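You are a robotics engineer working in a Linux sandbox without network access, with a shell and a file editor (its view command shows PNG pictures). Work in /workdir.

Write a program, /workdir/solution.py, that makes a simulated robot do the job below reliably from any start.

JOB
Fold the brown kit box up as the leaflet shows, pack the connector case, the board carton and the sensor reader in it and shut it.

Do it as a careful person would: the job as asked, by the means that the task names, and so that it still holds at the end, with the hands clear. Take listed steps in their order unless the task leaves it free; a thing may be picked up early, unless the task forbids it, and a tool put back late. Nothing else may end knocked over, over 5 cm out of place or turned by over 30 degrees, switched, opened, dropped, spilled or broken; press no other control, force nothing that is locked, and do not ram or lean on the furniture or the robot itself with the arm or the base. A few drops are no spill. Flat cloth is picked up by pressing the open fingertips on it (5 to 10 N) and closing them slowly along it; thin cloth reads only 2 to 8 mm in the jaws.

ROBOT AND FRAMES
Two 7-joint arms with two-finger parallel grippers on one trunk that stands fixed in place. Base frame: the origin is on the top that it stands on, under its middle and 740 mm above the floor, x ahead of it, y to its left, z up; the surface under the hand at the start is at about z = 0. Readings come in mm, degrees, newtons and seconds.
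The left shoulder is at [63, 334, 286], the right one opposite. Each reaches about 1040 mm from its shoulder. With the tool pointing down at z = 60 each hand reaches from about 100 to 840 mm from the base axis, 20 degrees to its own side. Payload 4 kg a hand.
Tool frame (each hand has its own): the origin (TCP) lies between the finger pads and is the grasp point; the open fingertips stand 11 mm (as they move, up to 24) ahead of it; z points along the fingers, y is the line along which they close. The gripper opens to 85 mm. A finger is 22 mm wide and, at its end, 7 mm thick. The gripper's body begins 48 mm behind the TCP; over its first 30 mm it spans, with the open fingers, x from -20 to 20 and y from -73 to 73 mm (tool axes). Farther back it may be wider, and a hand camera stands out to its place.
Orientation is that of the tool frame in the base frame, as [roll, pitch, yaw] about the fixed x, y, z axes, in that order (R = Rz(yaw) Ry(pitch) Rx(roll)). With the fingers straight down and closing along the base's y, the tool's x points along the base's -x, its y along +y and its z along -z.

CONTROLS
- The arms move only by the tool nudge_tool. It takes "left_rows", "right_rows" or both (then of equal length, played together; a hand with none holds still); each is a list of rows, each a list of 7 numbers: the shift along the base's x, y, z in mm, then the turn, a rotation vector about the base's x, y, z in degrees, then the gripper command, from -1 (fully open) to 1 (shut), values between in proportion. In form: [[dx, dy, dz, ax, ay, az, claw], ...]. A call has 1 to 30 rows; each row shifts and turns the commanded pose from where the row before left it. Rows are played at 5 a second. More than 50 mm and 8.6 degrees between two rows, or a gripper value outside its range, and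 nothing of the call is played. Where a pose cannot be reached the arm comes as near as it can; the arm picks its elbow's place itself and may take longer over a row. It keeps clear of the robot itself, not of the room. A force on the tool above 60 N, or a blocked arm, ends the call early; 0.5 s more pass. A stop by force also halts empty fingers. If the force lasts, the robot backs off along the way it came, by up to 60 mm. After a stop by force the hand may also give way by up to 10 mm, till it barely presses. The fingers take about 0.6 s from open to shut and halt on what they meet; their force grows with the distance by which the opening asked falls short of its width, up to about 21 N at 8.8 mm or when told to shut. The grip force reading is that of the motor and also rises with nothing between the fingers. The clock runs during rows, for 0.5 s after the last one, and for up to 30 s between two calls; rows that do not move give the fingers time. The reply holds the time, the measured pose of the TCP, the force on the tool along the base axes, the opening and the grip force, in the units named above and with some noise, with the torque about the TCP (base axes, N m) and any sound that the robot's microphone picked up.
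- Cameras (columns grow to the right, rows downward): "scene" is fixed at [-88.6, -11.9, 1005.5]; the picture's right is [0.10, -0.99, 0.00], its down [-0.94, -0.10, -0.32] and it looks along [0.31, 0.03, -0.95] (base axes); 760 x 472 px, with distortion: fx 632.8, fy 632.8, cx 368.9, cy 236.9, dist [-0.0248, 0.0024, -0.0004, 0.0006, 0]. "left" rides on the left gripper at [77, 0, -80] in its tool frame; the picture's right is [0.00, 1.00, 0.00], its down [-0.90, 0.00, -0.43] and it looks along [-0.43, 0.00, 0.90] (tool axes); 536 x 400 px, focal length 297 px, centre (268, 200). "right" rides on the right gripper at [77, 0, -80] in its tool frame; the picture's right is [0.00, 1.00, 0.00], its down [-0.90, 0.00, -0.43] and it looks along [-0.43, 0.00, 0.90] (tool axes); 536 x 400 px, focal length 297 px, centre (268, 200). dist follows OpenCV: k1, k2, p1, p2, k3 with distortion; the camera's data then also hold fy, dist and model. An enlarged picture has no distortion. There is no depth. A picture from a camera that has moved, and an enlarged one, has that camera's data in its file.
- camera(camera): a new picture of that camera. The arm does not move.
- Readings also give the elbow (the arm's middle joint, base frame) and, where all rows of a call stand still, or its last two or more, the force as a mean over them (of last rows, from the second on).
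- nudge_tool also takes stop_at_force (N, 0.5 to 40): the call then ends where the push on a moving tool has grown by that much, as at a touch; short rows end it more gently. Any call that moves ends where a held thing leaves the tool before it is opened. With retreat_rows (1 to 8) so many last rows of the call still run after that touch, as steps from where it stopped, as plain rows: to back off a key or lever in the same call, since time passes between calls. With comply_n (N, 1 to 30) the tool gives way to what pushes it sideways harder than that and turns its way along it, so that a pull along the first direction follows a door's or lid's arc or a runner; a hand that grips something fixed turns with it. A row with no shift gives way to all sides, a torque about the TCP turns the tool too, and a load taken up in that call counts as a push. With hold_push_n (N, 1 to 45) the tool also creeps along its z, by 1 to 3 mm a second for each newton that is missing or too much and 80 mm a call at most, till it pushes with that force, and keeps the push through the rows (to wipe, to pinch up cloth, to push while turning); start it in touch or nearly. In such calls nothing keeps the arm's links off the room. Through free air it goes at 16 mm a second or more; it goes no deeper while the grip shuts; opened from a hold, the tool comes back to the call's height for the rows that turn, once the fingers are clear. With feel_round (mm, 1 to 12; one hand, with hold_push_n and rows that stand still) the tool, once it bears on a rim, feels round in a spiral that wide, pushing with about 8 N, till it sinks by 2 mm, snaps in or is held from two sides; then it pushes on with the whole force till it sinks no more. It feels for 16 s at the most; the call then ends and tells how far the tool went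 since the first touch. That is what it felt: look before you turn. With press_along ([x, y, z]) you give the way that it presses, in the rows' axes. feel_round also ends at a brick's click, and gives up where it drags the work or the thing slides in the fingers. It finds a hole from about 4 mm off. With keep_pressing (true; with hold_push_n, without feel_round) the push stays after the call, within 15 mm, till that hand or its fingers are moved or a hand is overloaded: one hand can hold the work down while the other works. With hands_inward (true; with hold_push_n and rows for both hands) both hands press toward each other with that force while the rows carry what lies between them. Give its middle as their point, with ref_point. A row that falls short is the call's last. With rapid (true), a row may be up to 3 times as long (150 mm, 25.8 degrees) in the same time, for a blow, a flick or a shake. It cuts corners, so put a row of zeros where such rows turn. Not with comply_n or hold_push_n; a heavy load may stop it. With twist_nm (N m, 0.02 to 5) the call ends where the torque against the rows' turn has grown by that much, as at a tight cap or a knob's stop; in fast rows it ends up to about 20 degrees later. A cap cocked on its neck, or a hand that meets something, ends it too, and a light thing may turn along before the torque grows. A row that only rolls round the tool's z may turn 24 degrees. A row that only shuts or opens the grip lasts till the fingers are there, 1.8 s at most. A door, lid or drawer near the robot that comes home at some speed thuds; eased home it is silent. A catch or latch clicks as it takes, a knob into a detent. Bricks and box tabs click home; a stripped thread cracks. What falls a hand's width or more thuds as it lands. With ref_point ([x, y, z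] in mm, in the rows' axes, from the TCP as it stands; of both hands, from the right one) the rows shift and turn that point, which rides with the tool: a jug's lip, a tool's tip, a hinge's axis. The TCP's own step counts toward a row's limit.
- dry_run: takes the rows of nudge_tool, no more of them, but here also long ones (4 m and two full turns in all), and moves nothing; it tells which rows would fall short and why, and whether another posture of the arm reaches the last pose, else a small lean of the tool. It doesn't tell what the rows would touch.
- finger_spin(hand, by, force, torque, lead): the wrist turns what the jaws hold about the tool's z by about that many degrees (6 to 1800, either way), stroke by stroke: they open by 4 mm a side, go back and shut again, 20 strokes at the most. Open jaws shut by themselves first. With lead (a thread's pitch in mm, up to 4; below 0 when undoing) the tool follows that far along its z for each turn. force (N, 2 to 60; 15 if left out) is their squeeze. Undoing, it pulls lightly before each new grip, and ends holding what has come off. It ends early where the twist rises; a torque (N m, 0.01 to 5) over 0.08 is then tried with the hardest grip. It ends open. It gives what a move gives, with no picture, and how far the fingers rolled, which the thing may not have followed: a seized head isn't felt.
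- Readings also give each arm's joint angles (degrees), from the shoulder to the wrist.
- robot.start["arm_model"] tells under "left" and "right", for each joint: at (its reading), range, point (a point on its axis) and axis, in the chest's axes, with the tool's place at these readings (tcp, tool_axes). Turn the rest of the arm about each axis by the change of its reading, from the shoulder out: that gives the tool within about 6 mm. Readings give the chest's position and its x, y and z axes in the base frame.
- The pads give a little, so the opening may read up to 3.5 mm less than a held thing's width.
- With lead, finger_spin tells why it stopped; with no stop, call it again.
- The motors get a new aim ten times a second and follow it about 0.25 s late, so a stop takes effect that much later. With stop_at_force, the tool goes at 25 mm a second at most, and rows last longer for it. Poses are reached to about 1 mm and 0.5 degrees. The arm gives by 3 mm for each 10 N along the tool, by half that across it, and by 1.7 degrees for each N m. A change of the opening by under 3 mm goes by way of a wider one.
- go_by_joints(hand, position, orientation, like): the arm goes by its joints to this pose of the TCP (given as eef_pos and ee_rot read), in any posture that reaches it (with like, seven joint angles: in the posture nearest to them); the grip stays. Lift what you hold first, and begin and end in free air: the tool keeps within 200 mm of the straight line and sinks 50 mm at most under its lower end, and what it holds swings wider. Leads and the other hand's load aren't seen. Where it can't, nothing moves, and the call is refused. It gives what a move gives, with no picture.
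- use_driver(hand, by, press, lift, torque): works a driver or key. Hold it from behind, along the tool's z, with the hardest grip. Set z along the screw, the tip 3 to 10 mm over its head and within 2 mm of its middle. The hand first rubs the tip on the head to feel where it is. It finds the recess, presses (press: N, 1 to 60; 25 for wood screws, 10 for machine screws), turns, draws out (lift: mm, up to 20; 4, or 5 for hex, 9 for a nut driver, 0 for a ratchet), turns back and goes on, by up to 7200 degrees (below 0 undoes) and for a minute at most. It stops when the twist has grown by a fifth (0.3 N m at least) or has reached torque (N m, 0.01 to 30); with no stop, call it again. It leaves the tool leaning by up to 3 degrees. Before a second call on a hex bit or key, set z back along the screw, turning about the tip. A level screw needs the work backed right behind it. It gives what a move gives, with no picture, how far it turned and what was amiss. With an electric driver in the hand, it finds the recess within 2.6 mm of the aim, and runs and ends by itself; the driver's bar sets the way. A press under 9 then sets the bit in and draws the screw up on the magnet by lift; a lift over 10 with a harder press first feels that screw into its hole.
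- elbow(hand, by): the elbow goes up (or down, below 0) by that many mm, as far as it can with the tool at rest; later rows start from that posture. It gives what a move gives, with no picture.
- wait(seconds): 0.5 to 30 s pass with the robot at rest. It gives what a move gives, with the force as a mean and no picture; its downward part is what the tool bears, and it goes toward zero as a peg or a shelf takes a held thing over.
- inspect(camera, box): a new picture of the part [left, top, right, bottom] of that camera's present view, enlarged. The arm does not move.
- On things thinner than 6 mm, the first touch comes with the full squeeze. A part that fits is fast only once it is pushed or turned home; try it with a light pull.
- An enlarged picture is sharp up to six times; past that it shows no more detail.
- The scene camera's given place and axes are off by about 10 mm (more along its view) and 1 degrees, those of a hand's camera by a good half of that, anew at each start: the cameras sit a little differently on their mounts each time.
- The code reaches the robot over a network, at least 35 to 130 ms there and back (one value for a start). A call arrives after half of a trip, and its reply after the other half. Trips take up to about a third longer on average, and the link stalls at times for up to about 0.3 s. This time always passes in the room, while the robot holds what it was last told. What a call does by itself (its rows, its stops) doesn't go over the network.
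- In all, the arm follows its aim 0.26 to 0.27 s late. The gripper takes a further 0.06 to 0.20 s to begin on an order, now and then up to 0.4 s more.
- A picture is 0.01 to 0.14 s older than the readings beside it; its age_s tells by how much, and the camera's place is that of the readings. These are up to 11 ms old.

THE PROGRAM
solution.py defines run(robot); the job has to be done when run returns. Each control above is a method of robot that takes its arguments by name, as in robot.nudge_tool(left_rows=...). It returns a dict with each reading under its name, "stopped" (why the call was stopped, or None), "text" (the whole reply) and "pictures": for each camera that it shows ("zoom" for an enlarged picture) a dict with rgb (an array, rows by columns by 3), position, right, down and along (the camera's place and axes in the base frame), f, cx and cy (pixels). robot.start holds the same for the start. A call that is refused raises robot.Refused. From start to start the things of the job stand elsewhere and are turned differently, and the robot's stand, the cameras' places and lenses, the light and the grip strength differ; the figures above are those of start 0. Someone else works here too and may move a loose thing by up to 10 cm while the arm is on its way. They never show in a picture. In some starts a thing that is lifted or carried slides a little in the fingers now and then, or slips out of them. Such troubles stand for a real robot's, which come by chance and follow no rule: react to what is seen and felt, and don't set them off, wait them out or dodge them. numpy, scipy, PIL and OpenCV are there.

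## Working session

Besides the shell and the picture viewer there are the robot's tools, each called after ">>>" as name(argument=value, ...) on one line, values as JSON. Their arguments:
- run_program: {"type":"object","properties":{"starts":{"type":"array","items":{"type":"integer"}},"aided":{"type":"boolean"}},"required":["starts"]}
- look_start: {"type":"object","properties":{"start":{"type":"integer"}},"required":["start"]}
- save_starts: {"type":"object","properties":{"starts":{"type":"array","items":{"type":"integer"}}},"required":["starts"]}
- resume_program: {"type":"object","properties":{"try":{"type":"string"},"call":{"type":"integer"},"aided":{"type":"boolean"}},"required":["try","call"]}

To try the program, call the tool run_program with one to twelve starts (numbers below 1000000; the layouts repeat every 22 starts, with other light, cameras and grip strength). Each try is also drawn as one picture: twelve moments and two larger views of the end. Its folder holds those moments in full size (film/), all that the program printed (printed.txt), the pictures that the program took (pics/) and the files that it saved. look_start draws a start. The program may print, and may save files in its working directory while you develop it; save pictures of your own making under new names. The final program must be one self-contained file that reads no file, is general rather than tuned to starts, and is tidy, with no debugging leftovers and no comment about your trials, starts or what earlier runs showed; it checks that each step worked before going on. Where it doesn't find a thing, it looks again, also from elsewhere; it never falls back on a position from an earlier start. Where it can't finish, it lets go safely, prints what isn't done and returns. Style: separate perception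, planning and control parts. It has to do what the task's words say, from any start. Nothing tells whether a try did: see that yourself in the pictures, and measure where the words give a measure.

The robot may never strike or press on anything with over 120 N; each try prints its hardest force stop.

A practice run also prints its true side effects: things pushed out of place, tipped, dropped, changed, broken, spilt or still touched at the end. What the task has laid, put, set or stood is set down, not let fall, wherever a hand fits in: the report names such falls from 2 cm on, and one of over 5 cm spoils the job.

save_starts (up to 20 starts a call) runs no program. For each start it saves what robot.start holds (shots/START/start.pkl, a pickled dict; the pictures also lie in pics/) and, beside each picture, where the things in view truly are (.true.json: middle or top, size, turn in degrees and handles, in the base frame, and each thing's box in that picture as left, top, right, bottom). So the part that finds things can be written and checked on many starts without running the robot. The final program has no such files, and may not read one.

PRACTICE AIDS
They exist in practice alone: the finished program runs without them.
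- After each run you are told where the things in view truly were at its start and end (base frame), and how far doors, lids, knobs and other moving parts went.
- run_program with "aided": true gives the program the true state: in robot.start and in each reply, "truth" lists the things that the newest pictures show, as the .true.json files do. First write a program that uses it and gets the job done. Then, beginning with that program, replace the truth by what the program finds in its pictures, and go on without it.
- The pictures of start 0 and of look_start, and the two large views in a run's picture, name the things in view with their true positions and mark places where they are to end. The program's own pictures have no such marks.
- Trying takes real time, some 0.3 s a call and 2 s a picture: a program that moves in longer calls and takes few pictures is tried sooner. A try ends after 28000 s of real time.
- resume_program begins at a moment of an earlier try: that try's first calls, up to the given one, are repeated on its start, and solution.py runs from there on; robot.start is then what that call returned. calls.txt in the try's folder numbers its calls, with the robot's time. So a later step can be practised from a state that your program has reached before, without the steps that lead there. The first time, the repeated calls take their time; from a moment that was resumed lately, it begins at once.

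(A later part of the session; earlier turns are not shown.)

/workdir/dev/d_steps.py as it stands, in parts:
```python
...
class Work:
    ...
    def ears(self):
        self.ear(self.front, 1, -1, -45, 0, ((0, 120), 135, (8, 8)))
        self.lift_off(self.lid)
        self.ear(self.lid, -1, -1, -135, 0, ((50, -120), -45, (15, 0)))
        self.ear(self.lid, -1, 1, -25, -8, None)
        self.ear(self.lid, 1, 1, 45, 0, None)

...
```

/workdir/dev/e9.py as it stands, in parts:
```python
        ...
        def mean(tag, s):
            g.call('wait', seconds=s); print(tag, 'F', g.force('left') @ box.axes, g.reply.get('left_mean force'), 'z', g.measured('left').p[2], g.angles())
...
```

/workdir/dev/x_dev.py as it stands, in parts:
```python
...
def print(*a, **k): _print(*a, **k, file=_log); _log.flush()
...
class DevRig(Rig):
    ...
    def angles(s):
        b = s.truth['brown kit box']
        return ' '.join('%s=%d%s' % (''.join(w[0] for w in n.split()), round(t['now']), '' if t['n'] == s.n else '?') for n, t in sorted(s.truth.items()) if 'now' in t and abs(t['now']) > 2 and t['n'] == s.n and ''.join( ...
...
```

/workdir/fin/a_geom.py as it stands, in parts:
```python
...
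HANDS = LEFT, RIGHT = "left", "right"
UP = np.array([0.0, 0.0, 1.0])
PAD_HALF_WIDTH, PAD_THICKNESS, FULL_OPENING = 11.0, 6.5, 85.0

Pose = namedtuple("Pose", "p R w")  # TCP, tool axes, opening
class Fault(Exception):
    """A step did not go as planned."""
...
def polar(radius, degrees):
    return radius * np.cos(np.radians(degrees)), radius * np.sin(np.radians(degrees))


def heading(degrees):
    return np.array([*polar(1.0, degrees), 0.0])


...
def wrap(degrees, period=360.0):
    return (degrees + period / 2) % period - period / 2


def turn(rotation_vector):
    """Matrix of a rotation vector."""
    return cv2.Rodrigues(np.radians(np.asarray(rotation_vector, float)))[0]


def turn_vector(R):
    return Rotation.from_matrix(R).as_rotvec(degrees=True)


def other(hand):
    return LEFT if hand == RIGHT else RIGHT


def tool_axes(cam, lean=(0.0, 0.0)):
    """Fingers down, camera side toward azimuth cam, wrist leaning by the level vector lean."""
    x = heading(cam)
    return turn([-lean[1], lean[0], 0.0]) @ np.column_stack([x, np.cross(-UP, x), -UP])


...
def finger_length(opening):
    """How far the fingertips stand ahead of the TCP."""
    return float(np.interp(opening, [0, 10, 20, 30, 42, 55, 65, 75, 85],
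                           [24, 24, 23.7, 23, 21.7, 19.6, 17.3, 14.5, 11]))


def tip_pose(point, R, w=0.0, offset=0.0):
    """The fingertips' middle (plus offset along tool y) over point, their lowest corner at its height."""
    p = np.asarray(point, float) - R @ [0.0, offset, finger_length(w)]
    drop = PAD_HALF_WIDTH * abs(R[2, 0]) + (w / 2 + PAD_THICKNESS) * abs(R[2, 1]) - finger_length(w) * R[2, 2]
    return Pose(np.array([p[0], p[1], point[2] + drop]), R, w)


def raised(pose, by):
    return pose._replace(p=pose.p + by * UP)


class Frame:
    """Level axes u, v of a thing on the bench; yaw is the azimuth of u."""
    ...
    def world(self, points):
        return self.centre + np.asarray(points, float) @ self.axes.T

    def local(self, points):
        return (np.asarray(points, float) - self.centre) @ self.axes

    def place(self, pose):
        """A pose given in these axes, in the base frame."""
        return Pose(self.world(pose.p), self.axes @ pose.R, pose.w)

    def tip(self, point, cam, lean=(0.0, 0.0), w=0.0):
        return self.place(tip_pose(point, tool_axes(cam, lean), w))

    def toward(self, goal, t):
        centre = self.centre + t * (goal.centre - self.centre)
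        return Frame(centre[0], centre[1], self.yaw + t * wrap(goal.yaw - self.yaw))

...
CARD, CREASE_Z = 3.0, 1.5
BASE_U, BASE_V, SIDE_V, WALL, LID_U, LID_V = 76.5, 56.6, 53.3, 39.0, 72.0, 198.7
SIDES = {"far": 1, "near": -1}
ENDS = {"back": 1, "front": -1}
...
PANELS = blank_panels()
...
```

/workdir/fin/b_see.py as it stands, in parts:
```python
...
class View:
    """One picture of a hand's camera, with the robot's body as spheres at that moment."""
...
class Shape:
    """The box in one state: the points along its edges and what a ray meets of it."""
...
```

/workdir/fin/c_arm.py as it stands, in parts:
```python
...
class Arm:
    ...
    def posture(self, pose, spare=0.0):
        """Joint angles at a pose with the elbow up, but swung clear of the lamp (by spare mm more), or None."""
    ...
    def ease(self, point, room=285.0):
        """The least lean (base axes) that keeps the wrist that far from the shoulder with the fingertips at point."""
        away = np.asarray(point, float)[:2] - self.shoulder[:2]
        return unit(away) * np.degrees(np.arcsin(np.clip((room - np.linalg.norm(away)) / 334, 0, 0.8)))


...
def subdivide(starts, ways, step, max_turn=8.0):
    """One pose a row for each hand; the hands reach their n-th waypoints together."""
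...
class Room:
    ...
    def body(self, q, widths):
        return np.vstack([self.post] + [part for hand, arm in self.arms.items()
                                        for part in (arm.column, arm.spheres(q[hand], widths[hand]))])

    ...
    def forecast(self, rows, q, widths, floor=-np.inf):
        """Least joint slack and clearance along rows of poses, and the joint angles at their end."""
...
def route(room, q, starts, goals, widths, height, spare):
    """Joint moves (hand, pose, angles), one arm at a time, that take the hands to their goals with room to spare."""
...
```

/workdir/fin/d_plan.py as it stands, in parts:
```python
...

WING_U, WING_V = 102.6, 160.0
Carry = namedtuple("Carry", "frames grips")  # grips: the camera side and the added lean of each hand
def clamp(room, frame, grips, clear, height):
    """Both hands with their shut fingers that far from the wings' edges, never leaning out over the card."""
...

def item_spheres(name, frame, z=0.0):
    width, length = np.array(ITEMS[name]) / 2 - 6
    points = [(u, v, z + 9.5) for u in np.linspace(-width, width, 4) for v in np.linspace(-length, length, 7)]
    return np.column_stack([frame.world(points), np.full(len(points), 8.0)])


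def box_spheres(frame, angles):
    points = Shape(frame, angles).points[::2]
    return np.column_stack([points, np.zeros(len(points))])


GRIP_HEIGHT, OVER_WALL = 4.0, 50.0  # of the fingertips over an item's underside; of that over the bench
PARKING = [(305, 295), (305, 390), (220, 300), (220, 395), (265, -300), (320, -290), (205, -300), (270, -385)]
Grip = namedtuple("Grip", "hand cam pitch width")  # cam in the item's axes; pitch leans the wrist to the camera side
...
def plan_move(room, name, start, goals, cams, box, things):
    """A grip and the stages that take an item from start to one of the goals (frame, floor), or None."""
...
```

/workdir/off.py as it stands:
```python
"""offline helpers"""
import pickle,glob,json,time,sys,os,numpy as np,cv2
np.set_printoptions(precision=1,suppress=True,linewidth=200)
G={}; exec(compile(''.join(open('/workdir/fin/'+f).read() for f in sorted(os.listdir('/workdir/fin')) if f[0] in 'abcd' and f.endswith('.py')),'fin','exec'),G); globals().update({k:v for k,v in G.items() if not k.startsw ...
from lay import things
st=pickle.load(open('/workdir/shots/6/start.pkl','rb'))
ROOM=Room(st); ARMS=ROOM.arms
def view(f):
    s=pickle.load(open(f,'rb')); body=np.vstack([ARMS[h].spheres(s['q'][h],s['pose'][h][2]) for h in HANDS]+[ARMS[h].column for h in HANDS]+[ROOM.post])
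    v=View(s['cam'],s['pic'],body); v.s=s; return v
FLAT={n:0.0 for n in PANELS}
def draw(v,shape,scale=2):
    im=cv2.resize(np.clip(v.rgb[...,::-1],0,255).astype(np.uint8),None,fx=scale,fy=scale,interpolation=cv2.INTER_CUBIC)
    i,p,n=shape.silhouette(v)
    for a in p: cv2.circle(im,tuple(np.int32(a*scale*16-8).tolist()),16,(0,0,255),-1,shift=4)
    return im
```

View /workdir/v/a.png

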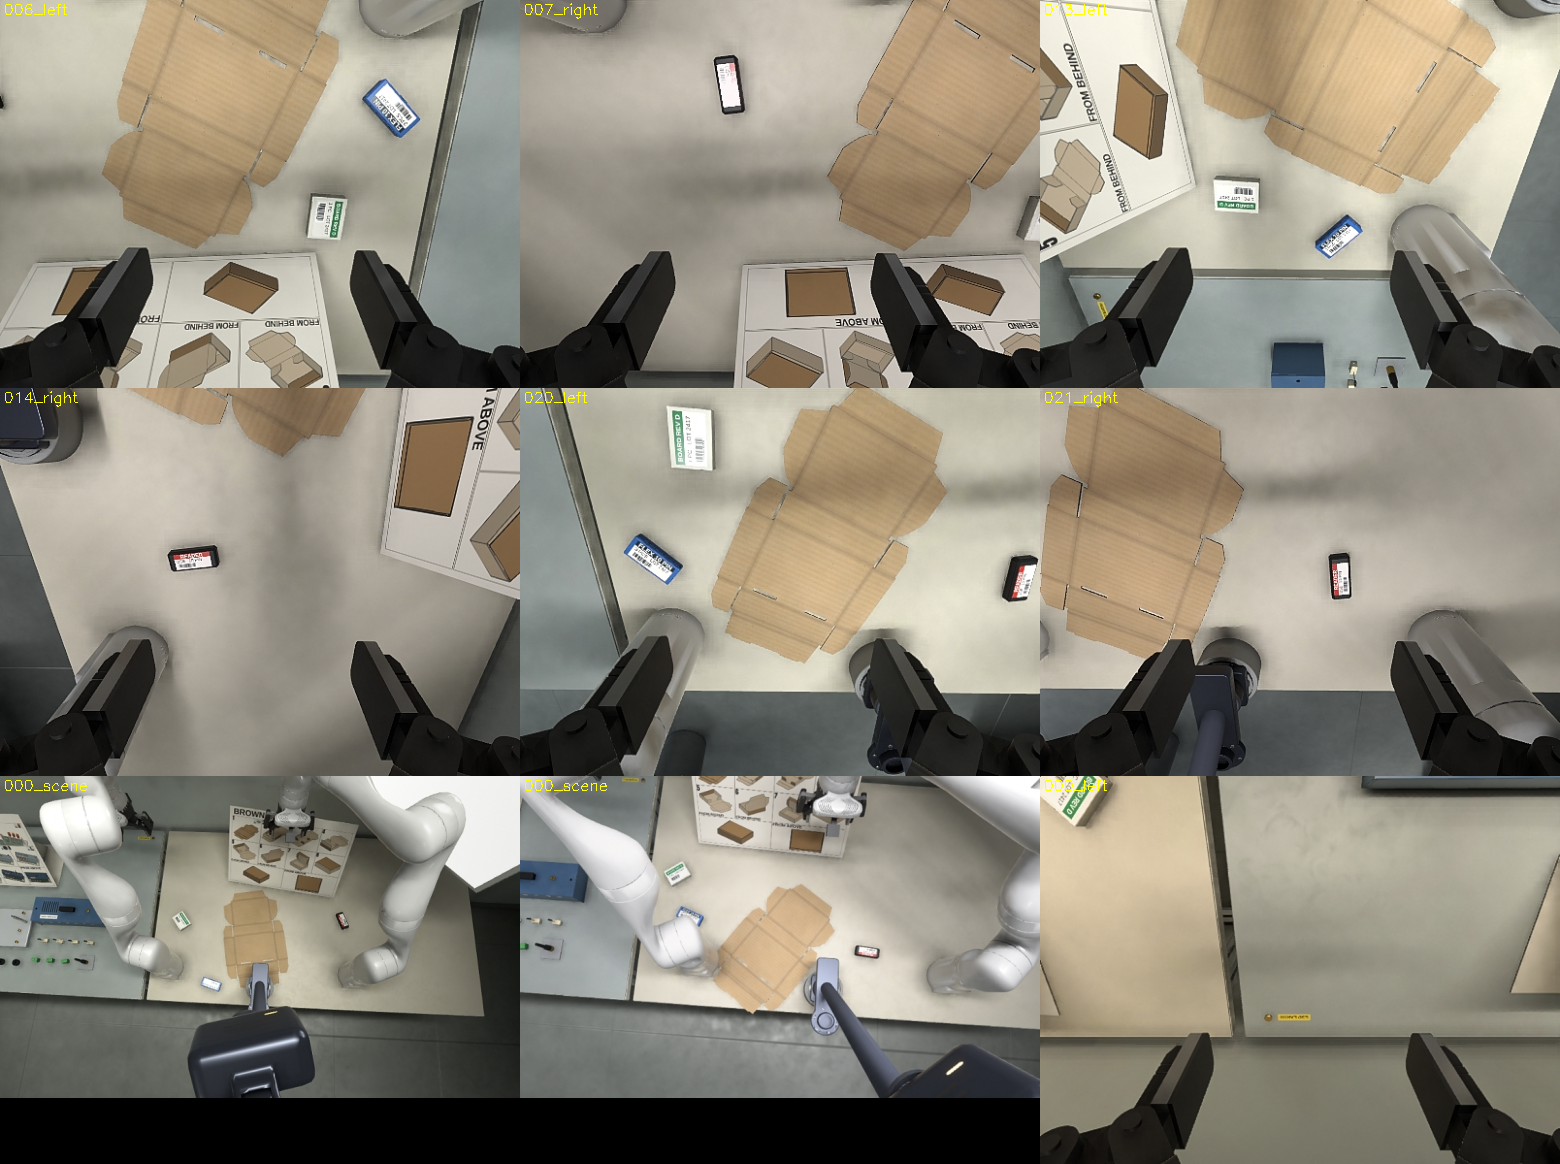

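```bash
cd /workdir
cat > fin/e_rig.py <<'EOF'


# --------------------------------------------------------------------------
# Control
# --------------------------------------------------------------------------

def claw(opening):
    return float(np.clip(1 - 2 * opening / FULL_OPENING, -1, 1))


class Rig:
    """Moves the hands along waypoints and keeps track of what they were last told."""

    def __init__(self, robot, room):
        self.robot, self.room, self.reply, self.sounds = robot, room, robot.start, []
        self.aim = {hand: self.measured(hand) for hand in HANDS}
        self.sag = {hand: np.zeros(3) for hand in HANDS}  # from the controller's aim to ours

    def measured(self, hand):
        R = Rotation.from_euler("xyz", self.reply[hand + "_ee_rot"], degrees=True).as_matrix()
        width = float(np.clip(self.reply[hand + "_width"], 0, FULL_OPENING))
        return Pose(np.array(self.reply[hand + "_eef_pos"], float), R, width)

    def force(self, hand):
        return np.array(self.reply[hand + "_ft_force"], float)

    def joints(self):
        return {hand: np.array(self.reply[hand + "_joint angles"], float) for hand in HANDS}

    def widths(self):
        return {hand: self.measured(hand).w for hand in HANDS}

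    def call(self, name, **arguments):
        try:
            reply = getattr(self.robot, name)(**arguments)
        except self.robot.Refused as refusal:
            raise Fault(f"{name} was refused: {refusal}") from refusal
        if "left_eef_pos" in reply:
            self.reply = reply
        self.sounds += [line for line in reply["text"].splitlines() if "heard" in line]
        return reply

    def view(self, hand):
        picture = self.call("camera", camera=hand)["pictures"][hand]
        return View(hand, picture, self.room.body(self.joints(), self.widths()))

    def trim(self, *hands):
        """Count the next rows from where the hands truly are, which makes up for the arms' sag."""
        for hand in hands:
            self.sag[hand] = self.sag[hand] + self.measured(hand).p - self.aim[hand].p
            self.aim[hand] = self.measured(hand)._replace(w=self.aim[hand].w)

    def restart(self):
        """After a stop the controller aims at where the hands are."""
        for hand in HANDS:
            pose = self.measured(hand)
            self.aim[hand] = Pose(pose.p + self.sag[hand], pose.R, self.aim[hand].w)

    def go(self, ways, step=39.0, settle=0, **options):
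        """Play waypoints (a pose or a list of them for each hand), step mm a row, then settle rows at rest."""
        ways = {hand: [way] if isinstance(way, Pose) else list(way) for hand, way in ways.items()}
        rows = subdivide({hand: self.aim[hand] for hand in ways}, ways, step)
        self.play({hand: poses + poses[-1:] * settle for hand, poses in rows.items()}, **options)

    def play(self, rows, carrying=False, **options):
        """Card that brushes both fingers counts as a held thing, so its leaving only matters when carrying."""
        while rows:
            steps = {}
            for hand, poses in rows.items():
                poses = [self.aim[hand]] + poses[:MAX_ROWS]
                steps[hand + "_rows"] = [[*map(float, b.p - a.p), *map(float, turn_vector(b.R @ a.R.T)), claw(b.w)]
                                         for a, b in zip(poses, poses[1:])]
            reply = self.call("nudge_tool", **steps, **options)
            self.aim.update({hand: poses[:MAX_ROWS][-1] for hand, poses in rows.items()})
            if reply["stopped"] or "out of reach" in reply["text"]:
                self.restart()
                row = re.search(r"row (\d+)", reply["stopped"] or "")
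                if carrying or not row or "left the tool" not in reply["stopped"]:
                    raise Fault(reply["stopped"] or "a pose was out of reach")
                done = min(int(row.group(1)), len(next(iter(rows.values())))) - 1
                first = subdivide(self.aim, {hand: [poses[done]] for hand, poses in rows.items()}, 20.0)
                rows = {hand: first[hand] + poses[done + 1:] for hand, poses in rows.items()}
            else:
                rows = {hand: poses[MAX_ROWS:] for hand, poses in rows.items() if poses[MAX_ROWS:]}

    def press(self, hand, force):
        """Press down with a hand and keep that up until it moves again."""
        still = [[0.0] * 6 + [claw(self.aim[hand].w)]] * 5
        self.call("nudge_tool", **{hand + "_rows": still}, hold_push_n=force, press_along=[0, 0, -1], keep_pressing=True)

    def swing(self, hand, pose, q):
        """Move one arm by its joints."""
        self.call("go_by_joints", hand=hand, position=[float(a) for a in pose.p], like=[float(a) for a in q],
                  orientation=[float(a) for a in Rotation.from_matrix(pose.R).as_euler("xyz", degrees=True)])
        self.aim[hand], self.sag[hand] = pose._replace(w=self.aim[hand].w), np.zeros(3)
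        if self.reply["stopped"]:
            self.restart()
            raise Fault(self.reply["stopped"])

    def fly(self, goals, height, spare=0.0):
        """Take the hands through free air, with the fingertips at least at that height, to the goals."""
        def aloft(pose):
            return raised(pose, max(0.0, height + 24 - pose.p[2]))
        above = {hand: aloft(goal) for hand, goal in goals.items()}
        postures = {hand: self.room.arms[hand].posture(pose, spare) for hand, pose in above.items()}
        if any(q is None for q in postures.values()):
            raise Fault("a pose is out of reach")
        rows = subdivide(self.aim, {hand: [aloft(self.aim[hand]), above[hand], goals[hand]] for hand in goals}, 39.0)
        slack, clearance, q = self.room.forecast(rows, self.joints(), self.widths(), 2)
        if slack > 2 and clearance > 5 and all(np.abs(q[h] - postures[h])[[0, 2]].max() < 10 for h in goals):
            return self.play({hand: poses + poses[-1:] for hand, poses in rows.items()})
        if any(self.aim[hand].p[2] < height + 22 for hand in goals):
            self.go({hand: aloft(self.aim[hand]) for hand in goals})
        widths = {hand: max(self.aim[hand].w, goals.get(hand, self.aim[hand]).w) for hand in HANDS}
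        for hand, pose, q in route(self.room, self.joints(), self.aim, above, widths, height, spare):
            self.swing(hand, pose, q)
        self.go(goals, settle=1)

    def lift(self, *hands, by=45.0):
        self.go({hand: [raised(self.aim[hand], 9), raised(self.aim[hand], by)] for hand in hands}, 20)
EOF
cat > fin/f_skills.py <<'EOF'


Hold = namedtuple("Hold", "at cam lean")  # where a hand presses the card down, in the box's axes
Crease = namedtuple("Crease", "hand along cam lean radii angle hold")  # along: at the lift and at the end of the bend
Ear = namedtuple("Ear", "hand cam bias hold")

CREASES = {  # card keeps little more than half of a bend, so each is bent far past its place
    "far side": Crease(RIGHT, (-20, -40), 180, (2, 0), (0.76, 0.76), 164, Hold((-40, 20), 180, (-6, 12))),
    "near side": Crease(RIGHT, (32, 42), 0, (0, 0), (0.76, 0.76), 164, Hold((40, 10), 0, (14, 12))),
    "far wing": Crease(LEFT, (160, 160), 180, (0, 8), (0.76, 1.2), 166, Hold((-45, 115), 0, (-8, -8))),
    "near wing": Crease(LEFT, (-160, -160), 180, (0, -8), (0.76, 1.2), 166, Hold((45, 140), -45, (15, 0))),
    "flap": Crease(LEFT, (-20, -20), 90, (8, 0), (0.76, 0.76), 112, Hold((-30, 110), -45, (0, -10)))}
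ON_INNER_WALL = Hold((50, -120), -45, (15, 0))
EARS = {"far front ear": Ear(RIGHT, -45, 0, Hold((0, 120), 135, (8, 8))),
        "near front ear": Ear(LEFT, -135, 0, ON_INNER_WALL),
        "near back ear": Ear(LEFT, -25, -8, ON_INNER_WALL),
        "far back ear": Ear(LEFT, 45, 0, ON_INNER_WALL)}
ROLL_V = -53.5  # the middle of the rolled front wall


class Folder:
    """The hands' work on the box as it was last seen; confirm(hand) raises a Fault if it has moved since."""

    def __init__(self, rig, box, angles, confirm):
        self.rig, self.box, self.angles, self.confirm = rig, box, angles, confirm

    def holding(self, hold, height):
        return self.box.tip((*hold.at, height), hold.cam, hold.lean)

    def hover(self, poses, spare=0.0):
        self.rig.fly(poses, flying_height(self.box, self.angles), spare)
        self.confirm(list(poses))

    def engage(self, hand, hold, way, force, spare=0.0):
        """Bring a hand down its way of three poses, and the other one onto the card, which it then presses down."""
        rig, holder = self.rig, other(hand)
        self.hover({holder: self.holding(hold, 55), hand: way[0]}, spare)
        rig.go({holder: self.holding(hold, 9), hand: way[1]}, 20, 1)
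        rig.trim(*HANDS)
        if rig.force(holder)[2] > 6:
            raise Fault("the holding hand came down on something")
        rig.go({holder: self.holding(hold, 3 - force / 2.3), hand: way[2]}, 5, 1)
        rig.press(holder, force)

    def slide(self, carry):
        """Clamp the blank by the edges of its wings and slide it."""
        rig = self.rig

        def poses(frame, clear, height):
            return clamp(rig.room, frame, carry.grips, clear, height)
        self.hover(poses(self.box, 8, 55), carry.spare)
        rig.go(poses(self.box, 8, 8), 20, 1)
        rig.trim(*HANDS)
        rig.go(poses(self.box, 8, 0), 3)
        rig.go(poses(self.box, -4.5, 0), 3, 1)
        if (rig.force(RIGHT) - rig.force(LEFT)) @ self.box.axes[:, 0] < 4:
            raise Fault("the blank is not between the hands")
        way = [poses(frame, -4.5, 0.5) for frame in carry.frames]
        rig.go({hand: [pair[hand] for pair in way] for hand in HANDS}, 15, 1)
        rig.go(poses(carry.frames[-1], 6, 1), 4)
        rig.lift(*HANDS)

    def crease(self, name):
        """Lift a panel by pushing on its free edge, and bend it over."""
        rig, box, panel, how = self.rig, self.box, PANELS[name], CREASES[name]
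        out, across, hand = heading(panel.out), heading(panel.out + 90), how.hand
        outline = np.array(panel.outline)
        hinge = panel.hinge @ out[:2]
        length, width = (outline @ out[:2]).max() - hinge, np.ptp(outline @ across[:2])
        shift, preload, sink = 0.0, 6.0, 1.5

        def finger(reach, height, along=how.along[0]):
            return box.tip(out * (hinge + shift + reach + PAD_HALF_WIDTH) + across * along + UP * height, how.cam, how.lean)

        def over(a):
            radius = length * np.interp(a, (125, 160), how.radii)
            return finger(polar(radius, a)[0] + polar(CREASE_Z, a)[1],
                          polar(min(radius, length), a)[1] + CREASE_Z - polar(CREASE_Z, a)[0], np.interp(a, (60, 100), how.along))
        self.engage(hand, how.hold, [finger(length + 7, z) for z in (55, 6, -1)], 30)
        if self.angles[name] < 12:
            reach = length - 4
            for _ in range(4):
                rig.go({hand: finger(reach, -sink)}, 4, 1)
                missing = 4.0 * width / length - rig.force(hand) @ box.axes @ out
                if missing < 1.5:
                    break
                reach -= np.clip(missing / 1.8, 1, 4)
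                sink += np.clip(rig.measured(hand).p[2] - finger(reach, 0).p[2], 0, 2)
            else:
                raise Fault("the finger met no edge")
            preload = (rig.measured(hand).p - rig.aim[hand].p) @ box.axes @ out
            shift = reach + preload - length + 0.5
            rig.go({hand: [finger(polar(length, a)[0] - preload, 1 - sink + polar(0.9 * length, a)[1]) for a in range(5, 30, 5)]
                    + [finger(length + 2, polar(0.9 * length, 25)[1] - 6), finger(length + 3, 0.5 - sink / 2)]}, 6)
        low = polar(length, 8)[1] + sink / 2
        rig.go({hand: [finger(polar(length, a)[0] - preload * np.interp(a, (8, 60), (0.95, 0.2)), polar(length, a)[1] - low)
                       for a in (8, 13, 20, 28, 36, 44, 52, 60)]}, 6)
        if self.angles[name] < 45 and rig.force(hand) @ box.axes @ out < 0.8:
            raise Fault("the edge slipped off the finger")
        rig.go({hand: [over(a) for a in np.linspace(70, how.angle, 7)]}, 6)
        for _ in range(3):
            high = rig.measured(hand).p[2] - over(how.angle).p[2]
            if high < 1 or rig.force(hand)[2] > 35:
                break
            rig.go({hand: raised(rig.aim[hand], -min(1.3 * high, 7))}, 4)
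        rig.go({hand: [rig.aim[hand]] * 4 + [over(a) for a in np.linspace(how.angle, 65, 6)[1:]]}, 12)
        rig.lift(*HANDS)

    def ear(self, name):
        """Sweep an ear round its upright hinge, low down and leaning away from it."""
        rig, how = self.rig, EARS[name]
        s, t, R = SIDES[name.split()[0]], ENDS[name.split()[1]], tool_axes(how.cam)

        def finger(a, height=5.0, off=0.0):
            cos, sin = polar(1.0, a)
            along, normal = np.array([-s * sin, t * cos, 0]), np.array([s * cos, t * sin, 0])
            support = PAD_HALF_WIDTH * abs(normal @ R[:, 0]) + PAD_THICKNESS * abs(normal @ R[:, 1])
            point = [s * 78, t * SIDE_V, height] + np.interp(a, (0, 90), (35, 31)) * along + (CREASE_Z + support + off) * normal
            return self.box.tip(point, how.cam, (np.interp(a, (-10, 15), (0, 7)) * normal + how.bias * along)[:2])
        first = np.clip(self.angles[name] + 4, -55, -35)
        self.engage(how.hand, how.hold, [finger(first, z, 9) for z in (55, 9, 5)], 22)
        rig.go({how.hand: [finger(a) for a in np.linspace(first, 70, 9)]}, 9)
        rig.go({how.hand: [finger(a) for a in np.linspace(70, 155, 8)[1:]]}, 8, 3, stop_at_force=15)
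        rig.go({how.hand: [finger(130), finger(95), finger(65), finger(65, 58)]}, 18)
        rig.lift(other(how.hand))

    def stand(self, name):
        """Push a side that has sunk back upright."""
        s = SIDES[name.split()[0]]

        def finger(u, height):
            return self.box.tip((s * u, 25, height), s * 45)
        self.engage(LEFT, ON_INNER_WALL, [finger(106, 58), finger(106, 33), finger(100, 33)], 22)
        self.rig.go({LEFT: finger(89.4, 33)}, 4)
        self.rig.go({LEFT: [finger(100, 33), finger(100, 58)]}, 20)
        self.rig.lift(RIGHT)

    def roll_front(self):
        """Raise the front wall by its side edge, roll the inner wall over the ears, and seat its tabs."""
        rig, box = self.rig, self.box

        def beside(a, off, z=0.0):
            reach, height = polar(68, a)
            return box.tip((71.2 + PAD_HALF_WIDTH + off, -BASE_V - reach, height + z), 0)

        def astride(v, z, w=42.0):
            """v is the place of the inner finger's pad."""
            return box.tip((0, v - w / 2, z), 0, (np.interp(v, (-130, -60), (16, 6)), 0), w)

        def wall(a):
            reach, height = polar(68, a)
            return astride(-BASE_V - reach - 8, height)

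        def roof(a):
            reach, height = polar(33, a)
            return astride(-BASE_V + reach - polar(8, a)[1], 42.5 + height)
        self.engage(RIGHT, Hold((-3, 20), 90, (10, 31)), [beside(0, 8, 55), beside(0, 8, 6), beside(0, 6, -1)], 28, 50)
        rig.go({RIGHT: beside(0, -5, -1)}, 4, 1)
        rig.go({RIGHT: [beside(a, -5, -1) for a in (*range(5, 45, 5), 50, 60, 70, 80)]}, 8)
        rig.go({RIGHT: [beside(70, -4), beside(60, 10)]}, 15)
        rig.go({RIGHT: [beside(60, 10, 20), astride(-BASE_V - 88, 80), astride(-BASE_V - 88, 28)]}, 25, 1)
        rig.trim(RIGHT)
        rig.go({RIGHT: [wall(a) for a in range(30, 91, 15)]}, 10)
        rig.go({RIGHT: [roof(a) for a in range(75, -1, -15)]}, 6)
        rig.go({RIGHT: [astride(-24.5, 30, 39), astride(-24.5, 7, 39)]}, 5, 1)
        rig.go({RIGHT: [self.pinching(box, 7, w, -59 + max(w, 11) / 2) for w in (32, 26, 21, 16, 11, 6, 0)]}, 4, 2)
        rig.sounds.clear()
        for z in (4, 1, -2, -5):
            rig.go({RIGHT: self.pinching(box, z, 0)}, 3, 1)
        rig.go({RIGHT: self.pinching(box, 3, 0)}, 3, 1)
        rig.go({RIGHT: self.pinching(box, 4, 26)}, 5, 3)
        rig.lift(*HANDS, by=70)

    @staticmethod
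    def pinching(box, height, w, v=ROLL_V):
        return box.tip((0, v, height), 0, (6, 0), w)

    def drag(self, goal):
        """Pinch the rolled front wall and draw the box to the goal."""
        rig = self.rig
        rig.fly({LEFT: RESTS[LEFT]}, flying_height(self.box, self.angles))
        self.hover({RIGHT: self.pinching(self.box, 58, 26)}, 30)
        rig.go({RIGHT: self.pinching(self.box, 22, 26)}, 12, 1)
        rig.trim(RIGHT)
        rig.go({RIGHT: self.pinching(self.box, 22, 0)}, 5, 3)
        if rig.measured(RIGHT).w < 4:
            raise Fault("the front wall is not in the fingers")
        rig.go({RIGHT: self.pinching(goal, 22, 0)}, 12, 1)
        rig.go({RIGHT: self.pinching(goal, 22, 26)}, 5, 3)
        rig.lift(RIGHT)

    def back_wall(self):
        """Raise the lid by a wing, then push it from behind till the back wall stands against the ears."""
        rig, box, hinge = self.rig, self.box, np.array([0, BASE_V, CREASE_Z])

        def on_wing(a, w, height=9.0):
            pose, R = tip_pose((LID_U, 158, height), tool_axes(90, (0, 27)), w), turn([a, 0, 0])
            return box.place(Pose(hinge + R @ (pose.p - hinge), R @ pose.R, w))

        def behind(a):
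            lean = np.interp(a, (30, 90), (8, 0)), np.interp(a, (30, 120), (0, 8))
            if a <= 90:
                v, z = polar(143.6, a)
                v, z = v + 1.5 - np.interp(a, (70, 90), (35, 0)) * np.tan(np.radians(lean[1])), max(z - 35, 12)
            else:
                v, z = np.add(polar(68, a), polar(1.5, a - 90)) + [0, 40.5]
            return box.tip((0, BASE_V + v + PAD_HALF_WIDTH, z - 3), 90, lean)
        hold, start = Hold((0, 0), -90, (13, -24)), box.tip((0, 234, 95), 90, (8, 0))
        if self.angles["back wall"] + self.angles["lid"] < 10:
            self.engage(LEFT, hold, [on_wing(0, 26, z) for z in (55, 9, 9)], 20)
            rig.go({LEFT: on_wing(0, 0)}, 5, 1)
            rig.go({LEFT: [on_wing(a, 0) for a in range(6, 48, 6)]}, 12)
            rig.go({LEFT: [on_wing(30, 0), on_wing(18, 0), on_wing(18, 26), on_wing(18, 26, 50)]}, 20)
            rig.go({LEFT: [start, raised(start, -83)]})
            rig.trim(LEFT)
        else:
            self.engage(LEFT, hold, [start, raised(start, -83), raised(start, -83)], 20)
        rig.go({LEFT: [behind(a) for a in range(12, 103, 10)]}, 12, 2)
        rig.go({LEFT: [behind(a) for a in range(90, 30, -10)] + [raised(start, -50)]}, 25)
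        rig.lift(RIGHT, by=60)

    def corner(self, v, z, cam, across, tilt, w, toward, side=0):
        """The pose whose fingertip corner farthest toward (v, z) lies at v, z; side picks the finger on that side in v."""
        R = turn([-tilt, 0, 0]) @ tool_axes(cam, (across, 0))
        ys = [s * y for s in (-1, 1) if side * s * R[1, 1] >= 0 for y in (w / 2, w / 2 + PAD_THICKNESS)]
        corners = np.array([(x, y, finger_length(w)) for x in (-PAD_HALF_WIDTH, PAD_HALF_WIDTH) for y in ys]) @ R.T
        best = corners[np.argmax(corners[:, 1:] @ toward)]
        return self.box.place(Pose(np.array([-corners[:, 0].mean(), v - best[1], z - best[2]]), R, w))

    def shut(self):
        """The left hand leads the lid down and backs the box, while the right one tucks the flap in."""
        rig, span = self.rig, 62.0

        def edge(v, z, tilt=-20):
            return self.corner(v, z, -90, 13, tilt, 0, (1, -1))

        def behind(a):
            if a <= 60:
                v, z = polar(143.6, a)
                return self.corner(BASE_V + v - 10, z - 22, 0, 16, 38, span, (-1, 0), -1)
            v, z = polar(np.interp(a, (60, 90), (118, 94)), a)
            return self.corner(BASE_V + v + 1.5, z + 1.5, 0, 14, 40, span, (-1, 0), -1)

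        def on_lid(a):
            (v, z), (out, rise) = polar(55, 90 + a), polar(1.5, a)
            return self.corner(BASE_V + v + out, 40.5 + z + rise, 0, 12, 42, span, (-out, -rise), -1)

        def fork(a, off=0.0):
            """One finger behind the back wall, the other on the lid."""
            tilt = np.interp(a, (52, 90), (42, 14))
            v, (cos, sin) = 59.0 - polar(span, tilt)[0], polar(1.0, a)
            return self.corner(v, 40.5 + ((BASE_V - v) * cos + 1.5 + off) / sin, 0, 12, tilt, span, (0.3, -1), -1)
        self.hover({RIGHT: edge(-45, 68), LEFT: raised(behind(28), 80)})
        rig.go({RIGHT: edge(-45, 53), LEFT: behind(28)}, 20, 1)
        rig.trim(*HANDS)
        rig.go({RIGHT: edge(-45, 39)}, 5)
        rig.press(RIGHT, 25)
        rig.go({LEFT: [behind(a) for a in range(30, 91, 10)]}, 12)
        rig.go({LEFT: [on_lid(a) for a in (10, 20, 30, 40, 46)] + [fork(52)]}, 8, 1)
        if rig.force(LEFT)[2] > 6:
            raise Fault("a wing caught on a side")
        rig.go({RIGHT: raised(rig.aim[RIGHT], 14)}, 5)
        rig.go({RIGHT: [edge(-64, 60), edge(-64, 113), edge(-43, 113), edge(-43, 104)]}, 20, 1)
        rig.trim(RIGHT)
        for a, z, tilt in ((53, 97, -20), (56, 86, -20), (60, 76, -20), (65, 66, -18), (71, 55, -15), (77, 45, -12)):
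            rig.go({RIGHT: edge(-43, z, tilt), LEFT: fork(a, 0.5)}, 4)
        rig.go({LEFT: fork(80)}, 3)
        rig.go({RIGHT: edge(-53, 46, -12)}, 3)
        rig.go({LEFT: fork(87)}, 3, 1)
        rig.go({RIGHT: [edge(-53, 65, -12), edge(-36, 65, -25)]}, 15)
        rig.go({RIGHT: edge(-36, 44, -25)}, 5, 1)
        rig.lift(LEFT, by=50)
        rig.lift(RIGHT, by=50)


def move_item(rig, grip, way, refine):
    """Pick an item up at the first stage and set it down, by touch, at the last; refine() gives its frame anew."""
    hand, wide = grip.hand, min(grip.width + 16, FULL_OPENING)
    first, last = way[0]._replace(z=0.0), way[-1]
    rig.go({hand: raised(holding(grip, first, wide), 70)}, settle=1)
    first = first._replace(frame=refine())
    rig.go({hand: raised(holding(grip, first, wide), 24)}, 25, 1)
    rig.trim(hand)
    rig.go({hand: holding(grip, first, wide)}, 8, stop_at_force=12)
    rig.go({hand: holding(grip, first, grip.width - 12)}, settle=3)
    if abs(rig.measured(hand).w - grip.width + 1.5) > 4.5:
        raise Fault("the item is not in the fingers")
    stages = [first._replace(z=way[0].z)] + way[1:-1]
    rig.go({hand: [holding(grip, stage, grip.width - 12) for stage in stages]}, 18, 1, carrying=True)
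    if rig.measured(hand).w < grip.width - 7:
        raise Fault("the item slipped out")
    rig.trim(hand)
    try:
        rig.go({hand: holding(grip, last._replace(z=last.z - 3), grip.width - 12)}, 5, carrying=True, stop_at_force=4)
    except Fault:
        pass
    rig.go({hand: rig.aim[hand]._replace(w=grip.width + 6)}, settle=3)
    rig.lift(hand, by=60)
EOF
python3 - <<'EOF'
s=open('/workdir/fin/a_geom.py').read()
s=s.replace("PAD_HALF_WIDTH, PAD_THICKNESS, FULL_OPENING = 11.0, 6.5, 85.0","PAD_HALF_WIDTH, PAD_THICKNESS, FULL_OPENING, MAX_ROWS = 11.0, 6.5, 85.0, 30")
open('/workdir/fin/a_geom.py','w').write(s)
EOF
grep -n "stopped\|left the tool\|touch" -r runs/0[34]*/log.txt | cut -c1-260 | awk -F'[][]' '{print $2}' | sed 's/[0-9.-]\+/N/g' | sort | uniq -c | sort -rn | head -20
```

```text
      3 'stopped in row N (right hand): the held thing left the tool'
      3 
      2 ('ears', N), ('ear', N), ('go', N)
      2 'stopped in row N (left hand): the force on the tool passed its limit at N N (the readings are from after the stop)'
      1 ('shut', N), ('go', N), ('play', N)
      1 ('roll', N), ('go', N), ('play', N)
      1 'stopped in row N (right hand): the force on the tool changed by as much as was asked'
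```

```bash
cd /workdir && python3 - <<'EOF'
s=open('fin/d_plan.py').read()
a=s.index('WING_U, WING_V'); b=s.index('def item_spheres')
s=s[:a]+'''def flying_height(box, angles):
    """For the fingertips to pass over the box."""
    return max(58.0, Shape(box, angles).points[:, 2].max() + 15)


FOLDING_PLACE, PACKING_PLACE = Frame(232, -30, 0), Frame(240, -75, 0)  # where both hands reach every crease
WING_U, WING_V = 102.6, 160.0
Carry = namedtuple("Carry", "frames grips spare")  # grips: the camera side and the added lean of each hand


def clamp(room, frame, grips, clear, height):
    """Both hands with their shut fingers that far from the wings' edges, hardly leaning across those."""
    poses = {}
    for hand, s in ((LEFT, -1), (RIGHT, 1)):
        cam, extra = grips[hand]
        point = (s * (WING_U + PAD_HALF_WIDTH + clear), WING_V, height)
        lean = room.arms[hand].ease(frame.world(point)) @ frame.axes[:2, :2]
        poses[hand] = frame.tip(point, cam, (s * np.clip(s * lean[0], -5, 2), np.clip(lean[1] + extra, -20, 20)))
    return poses


def carry_frames(room, start, goal, lead):
    """The blank's way, shifted lead times as fast as it is turned, and drawn back wherever it would meet the leaflet."""
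    frames = []
    for t in np.linspace(0, 1, 17)[1:]:
        frame = Frame(*start.toward(goal, min(1.0, lead * t)).centre[:2], start.toward(goal, t).yaw)
        over = room.leaflet.local(frame.world(BLANK_CORNERS))[:, 0].max() + 8
        frames.append(Frame(*(frame.centre - max(over, 0) * room.leaflet.axes[:, 0])[:2], frame.yaw))
    return frames


def plan_carry(room, start, goal):
    """How to slide the blank between both hands."""
    best = -3.0, None
    for left, extra, lead, spare, right in itertools.product((0, 180), (0, 12), (1.0, 1.3, 1.7), (0, 60), (0, 180)):
        frames, grips = carry_frames(room, start, goal, lead), {LEFT: (left, 0), RIGHT: (right, extra)}
        first = clamp(room, start, grips, 8, 55)
        q = {hand: room.arms[hand].posture(first[hand], spare) for hand in HANDS}
        if any(angles is None for angles in q.values()):
            continue
        way = [clamp(room, start, grips, 8, 0)] + [clamp(room, frame, grips, 0, 0) for frame in frames]
        rows = subdivide(first, {hand: [poses[hand] for poses in way] for hand in HANDS}, 39.0)
        slack, clearance, _ = room.forecast(rows, q, dict.fromkeys(HANDS, 0.0), best[0] / 3)
        if min(3 * slack, clearance) > best[0] + 0.5:
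            best = min(3 * slack, clearance), Carry(frames, grips, spare)
        if best[0] > 7:
            break
    if best[1] is None:
        raise Fault("no way to slide the blank")
    return best[1]


def off_blank(frames, point):
    """How far a point on the bench is from the flat blank in any of these places."""
    return min(-cv2.pointPolygonTest(np.float32(panel.outline), tuple(frame.local(point)[:2].tolist()), True)
               for frame in frames for panel in PANELS.values())


def spare_room(places, way, point):
    """How far a point is from all that the blank and the fingers need at the working places and on the way there."""
    fingers = [np.linalg.norm(frame.world((s * (WING_U + 18), WING_V, 0))[:2] - point[:2]) - 20 for frame in way for s in (-1, 1)]
    return min([off_blank(places, point) - 42] + fingers + [off_blank([frame], point) - 6 for frame in way[1:]])


'''+s[b:]
s=s.replace('''PARKING = [(305, 295), (305, 390), (220, 300), (220, 395), (265, -300), (320, -290), (205, -300), (270, -385)]''',
'''PARKING = [(x, y) for x in (235, 280, 325) for y in (290, 340, 385, -295)]''')
open('fin/d_plan.py','w').write(s)
EOF
cat > t7.py <<'EOF'
# map of places from which each item can be packed by a low way
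from off import *
OPEN=dict(FLAT,**{'far side':89,'near side':89,'far back ear':83,'near back ear':83,'far front ear':89,'near front ear':89,'front wall':89,'wall top':88,'inner wall':92,'back wall':42,'lid':3,'far wing':87,'near wing':87,'flap':52})
SLOT={'connector case':(-42,(90,-90)),'board carton':(34,(90,-90)),'sensor reader':(-8,(0,180))}
ROOM.leaflet=Frame(375,50,0); B=PACKING_PLACE; th=box_spheres(B,OPEN)
k=[k for k in ITEMS if k.startswith(sys.argv[1])][0]; u,cams=SLOT[k]; goal=Frame(*B.world((u,3,0))[:2],0)
for x,y in eval(sys.argv[2]):
    s='%s %d %d:'%(k[:4],x,y); t0=time.time()
    for yaw in (0,45,90,135):
        r=plan_move(ROOM,k,Frame(x,y,yaw),[(goal,3.0)],cams,B,th)
        if r is None: s+=' | ---'; continue
        g,w=r; s+=' | %s%d p%d z%d n%d'%(g.hand[0],wrap(g.cam+w[-1].frame.yaw),g.pitch,w[0].z,len(w))
    print(s,'%.0fs'%(time.time()-t0),flush=True)
EOF
(python3 t7.py conn "[(235,290),(235,385),(280,340),(325,290),(325,385),(235,-295),(325,-295)]" > /tmp/a.txt &  python3 t7.py sens "[(235,290),(325,385),(235,-295),(280,-295),(325,-295),(200,-260),(320,-240),(150,-200)]" > /tmp/b.txt; wait; cat /tmp/a.txt /tmp/b.txt)
```

```text
conn 235 290: | l-90 p-27 z50 n5 | l-90 p-18 z50 n5 | l90 p18 z50 n5 | l-90 p-27 z50 n5 5s
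conn 235 385: | l90 p27 z50 n5 | l-90 p-27 z50 n5 | l90 p18 z50 n5 | l-90 p-18 z50 n5 6s
conn 280 340: | l90 p27 z50 n5 | l-90 p9 z50 n5 | l-90 p9 z50 n5 | l-90 p-9 z50 n5 7s
conn 325 290: | l90 p0 z50 n5 | l90 p0 z50 n5 | l-90 p0 z150 n3 | l-90 p0 z50 n5 8s
conn 325 385: | l90 p0 z50 n5 | l90 p0 z50 n5 | l-90 p0 z50 n5 | l-90 p0 z50 n5 8s
conn 235 -295: | r90 p27 z50 n3 | --- | --- | r-90 p-18 z50 n3 2s
conn 325 -295: | r90 p18 z50 n3 | --- | --- | l-90 p-18 z50 n5 5s
sens 235 290: | l0 p18 z50 n5 | l0 p27 z50 n5 | l0 p-27 z50 n5 | l0 p18 z50 n5 6s
sens 325 385: | l0 p0 z50 n5 | l0 p0 z50 n5 | l0 p0 z50 n5 | l0 p0 z50 n5 8s
sens 235 -295: | --- | r0 p18 z50 n3 | r0 p36 z50 n3 | --- 2s
sens 280 -295: | --- | r0 p27 z50 n3 | r0 p18 z50 n3 | --- 2s
sens 325 -295: | r0 p36 z50 n3 | l0 p18 z50 n5 | r0 p18 z50 n3 | --- 3s
sens 200 -260: | --- | r0 p18 z50 n3 | r0 p27 z50 n3 | --- 2s
sens 320 -240: | l0 p18 z50 n5 | r0 p18 z50 n3 | r0 p9 z50 n3 | r-180 p9 z50 n3 4s
sens 150 -200: | l0 p-9 z50 n3 | r0 p18 z50 n3 | r0 p27 z50 n3 | l-180 p9 z50 n3 1s
```

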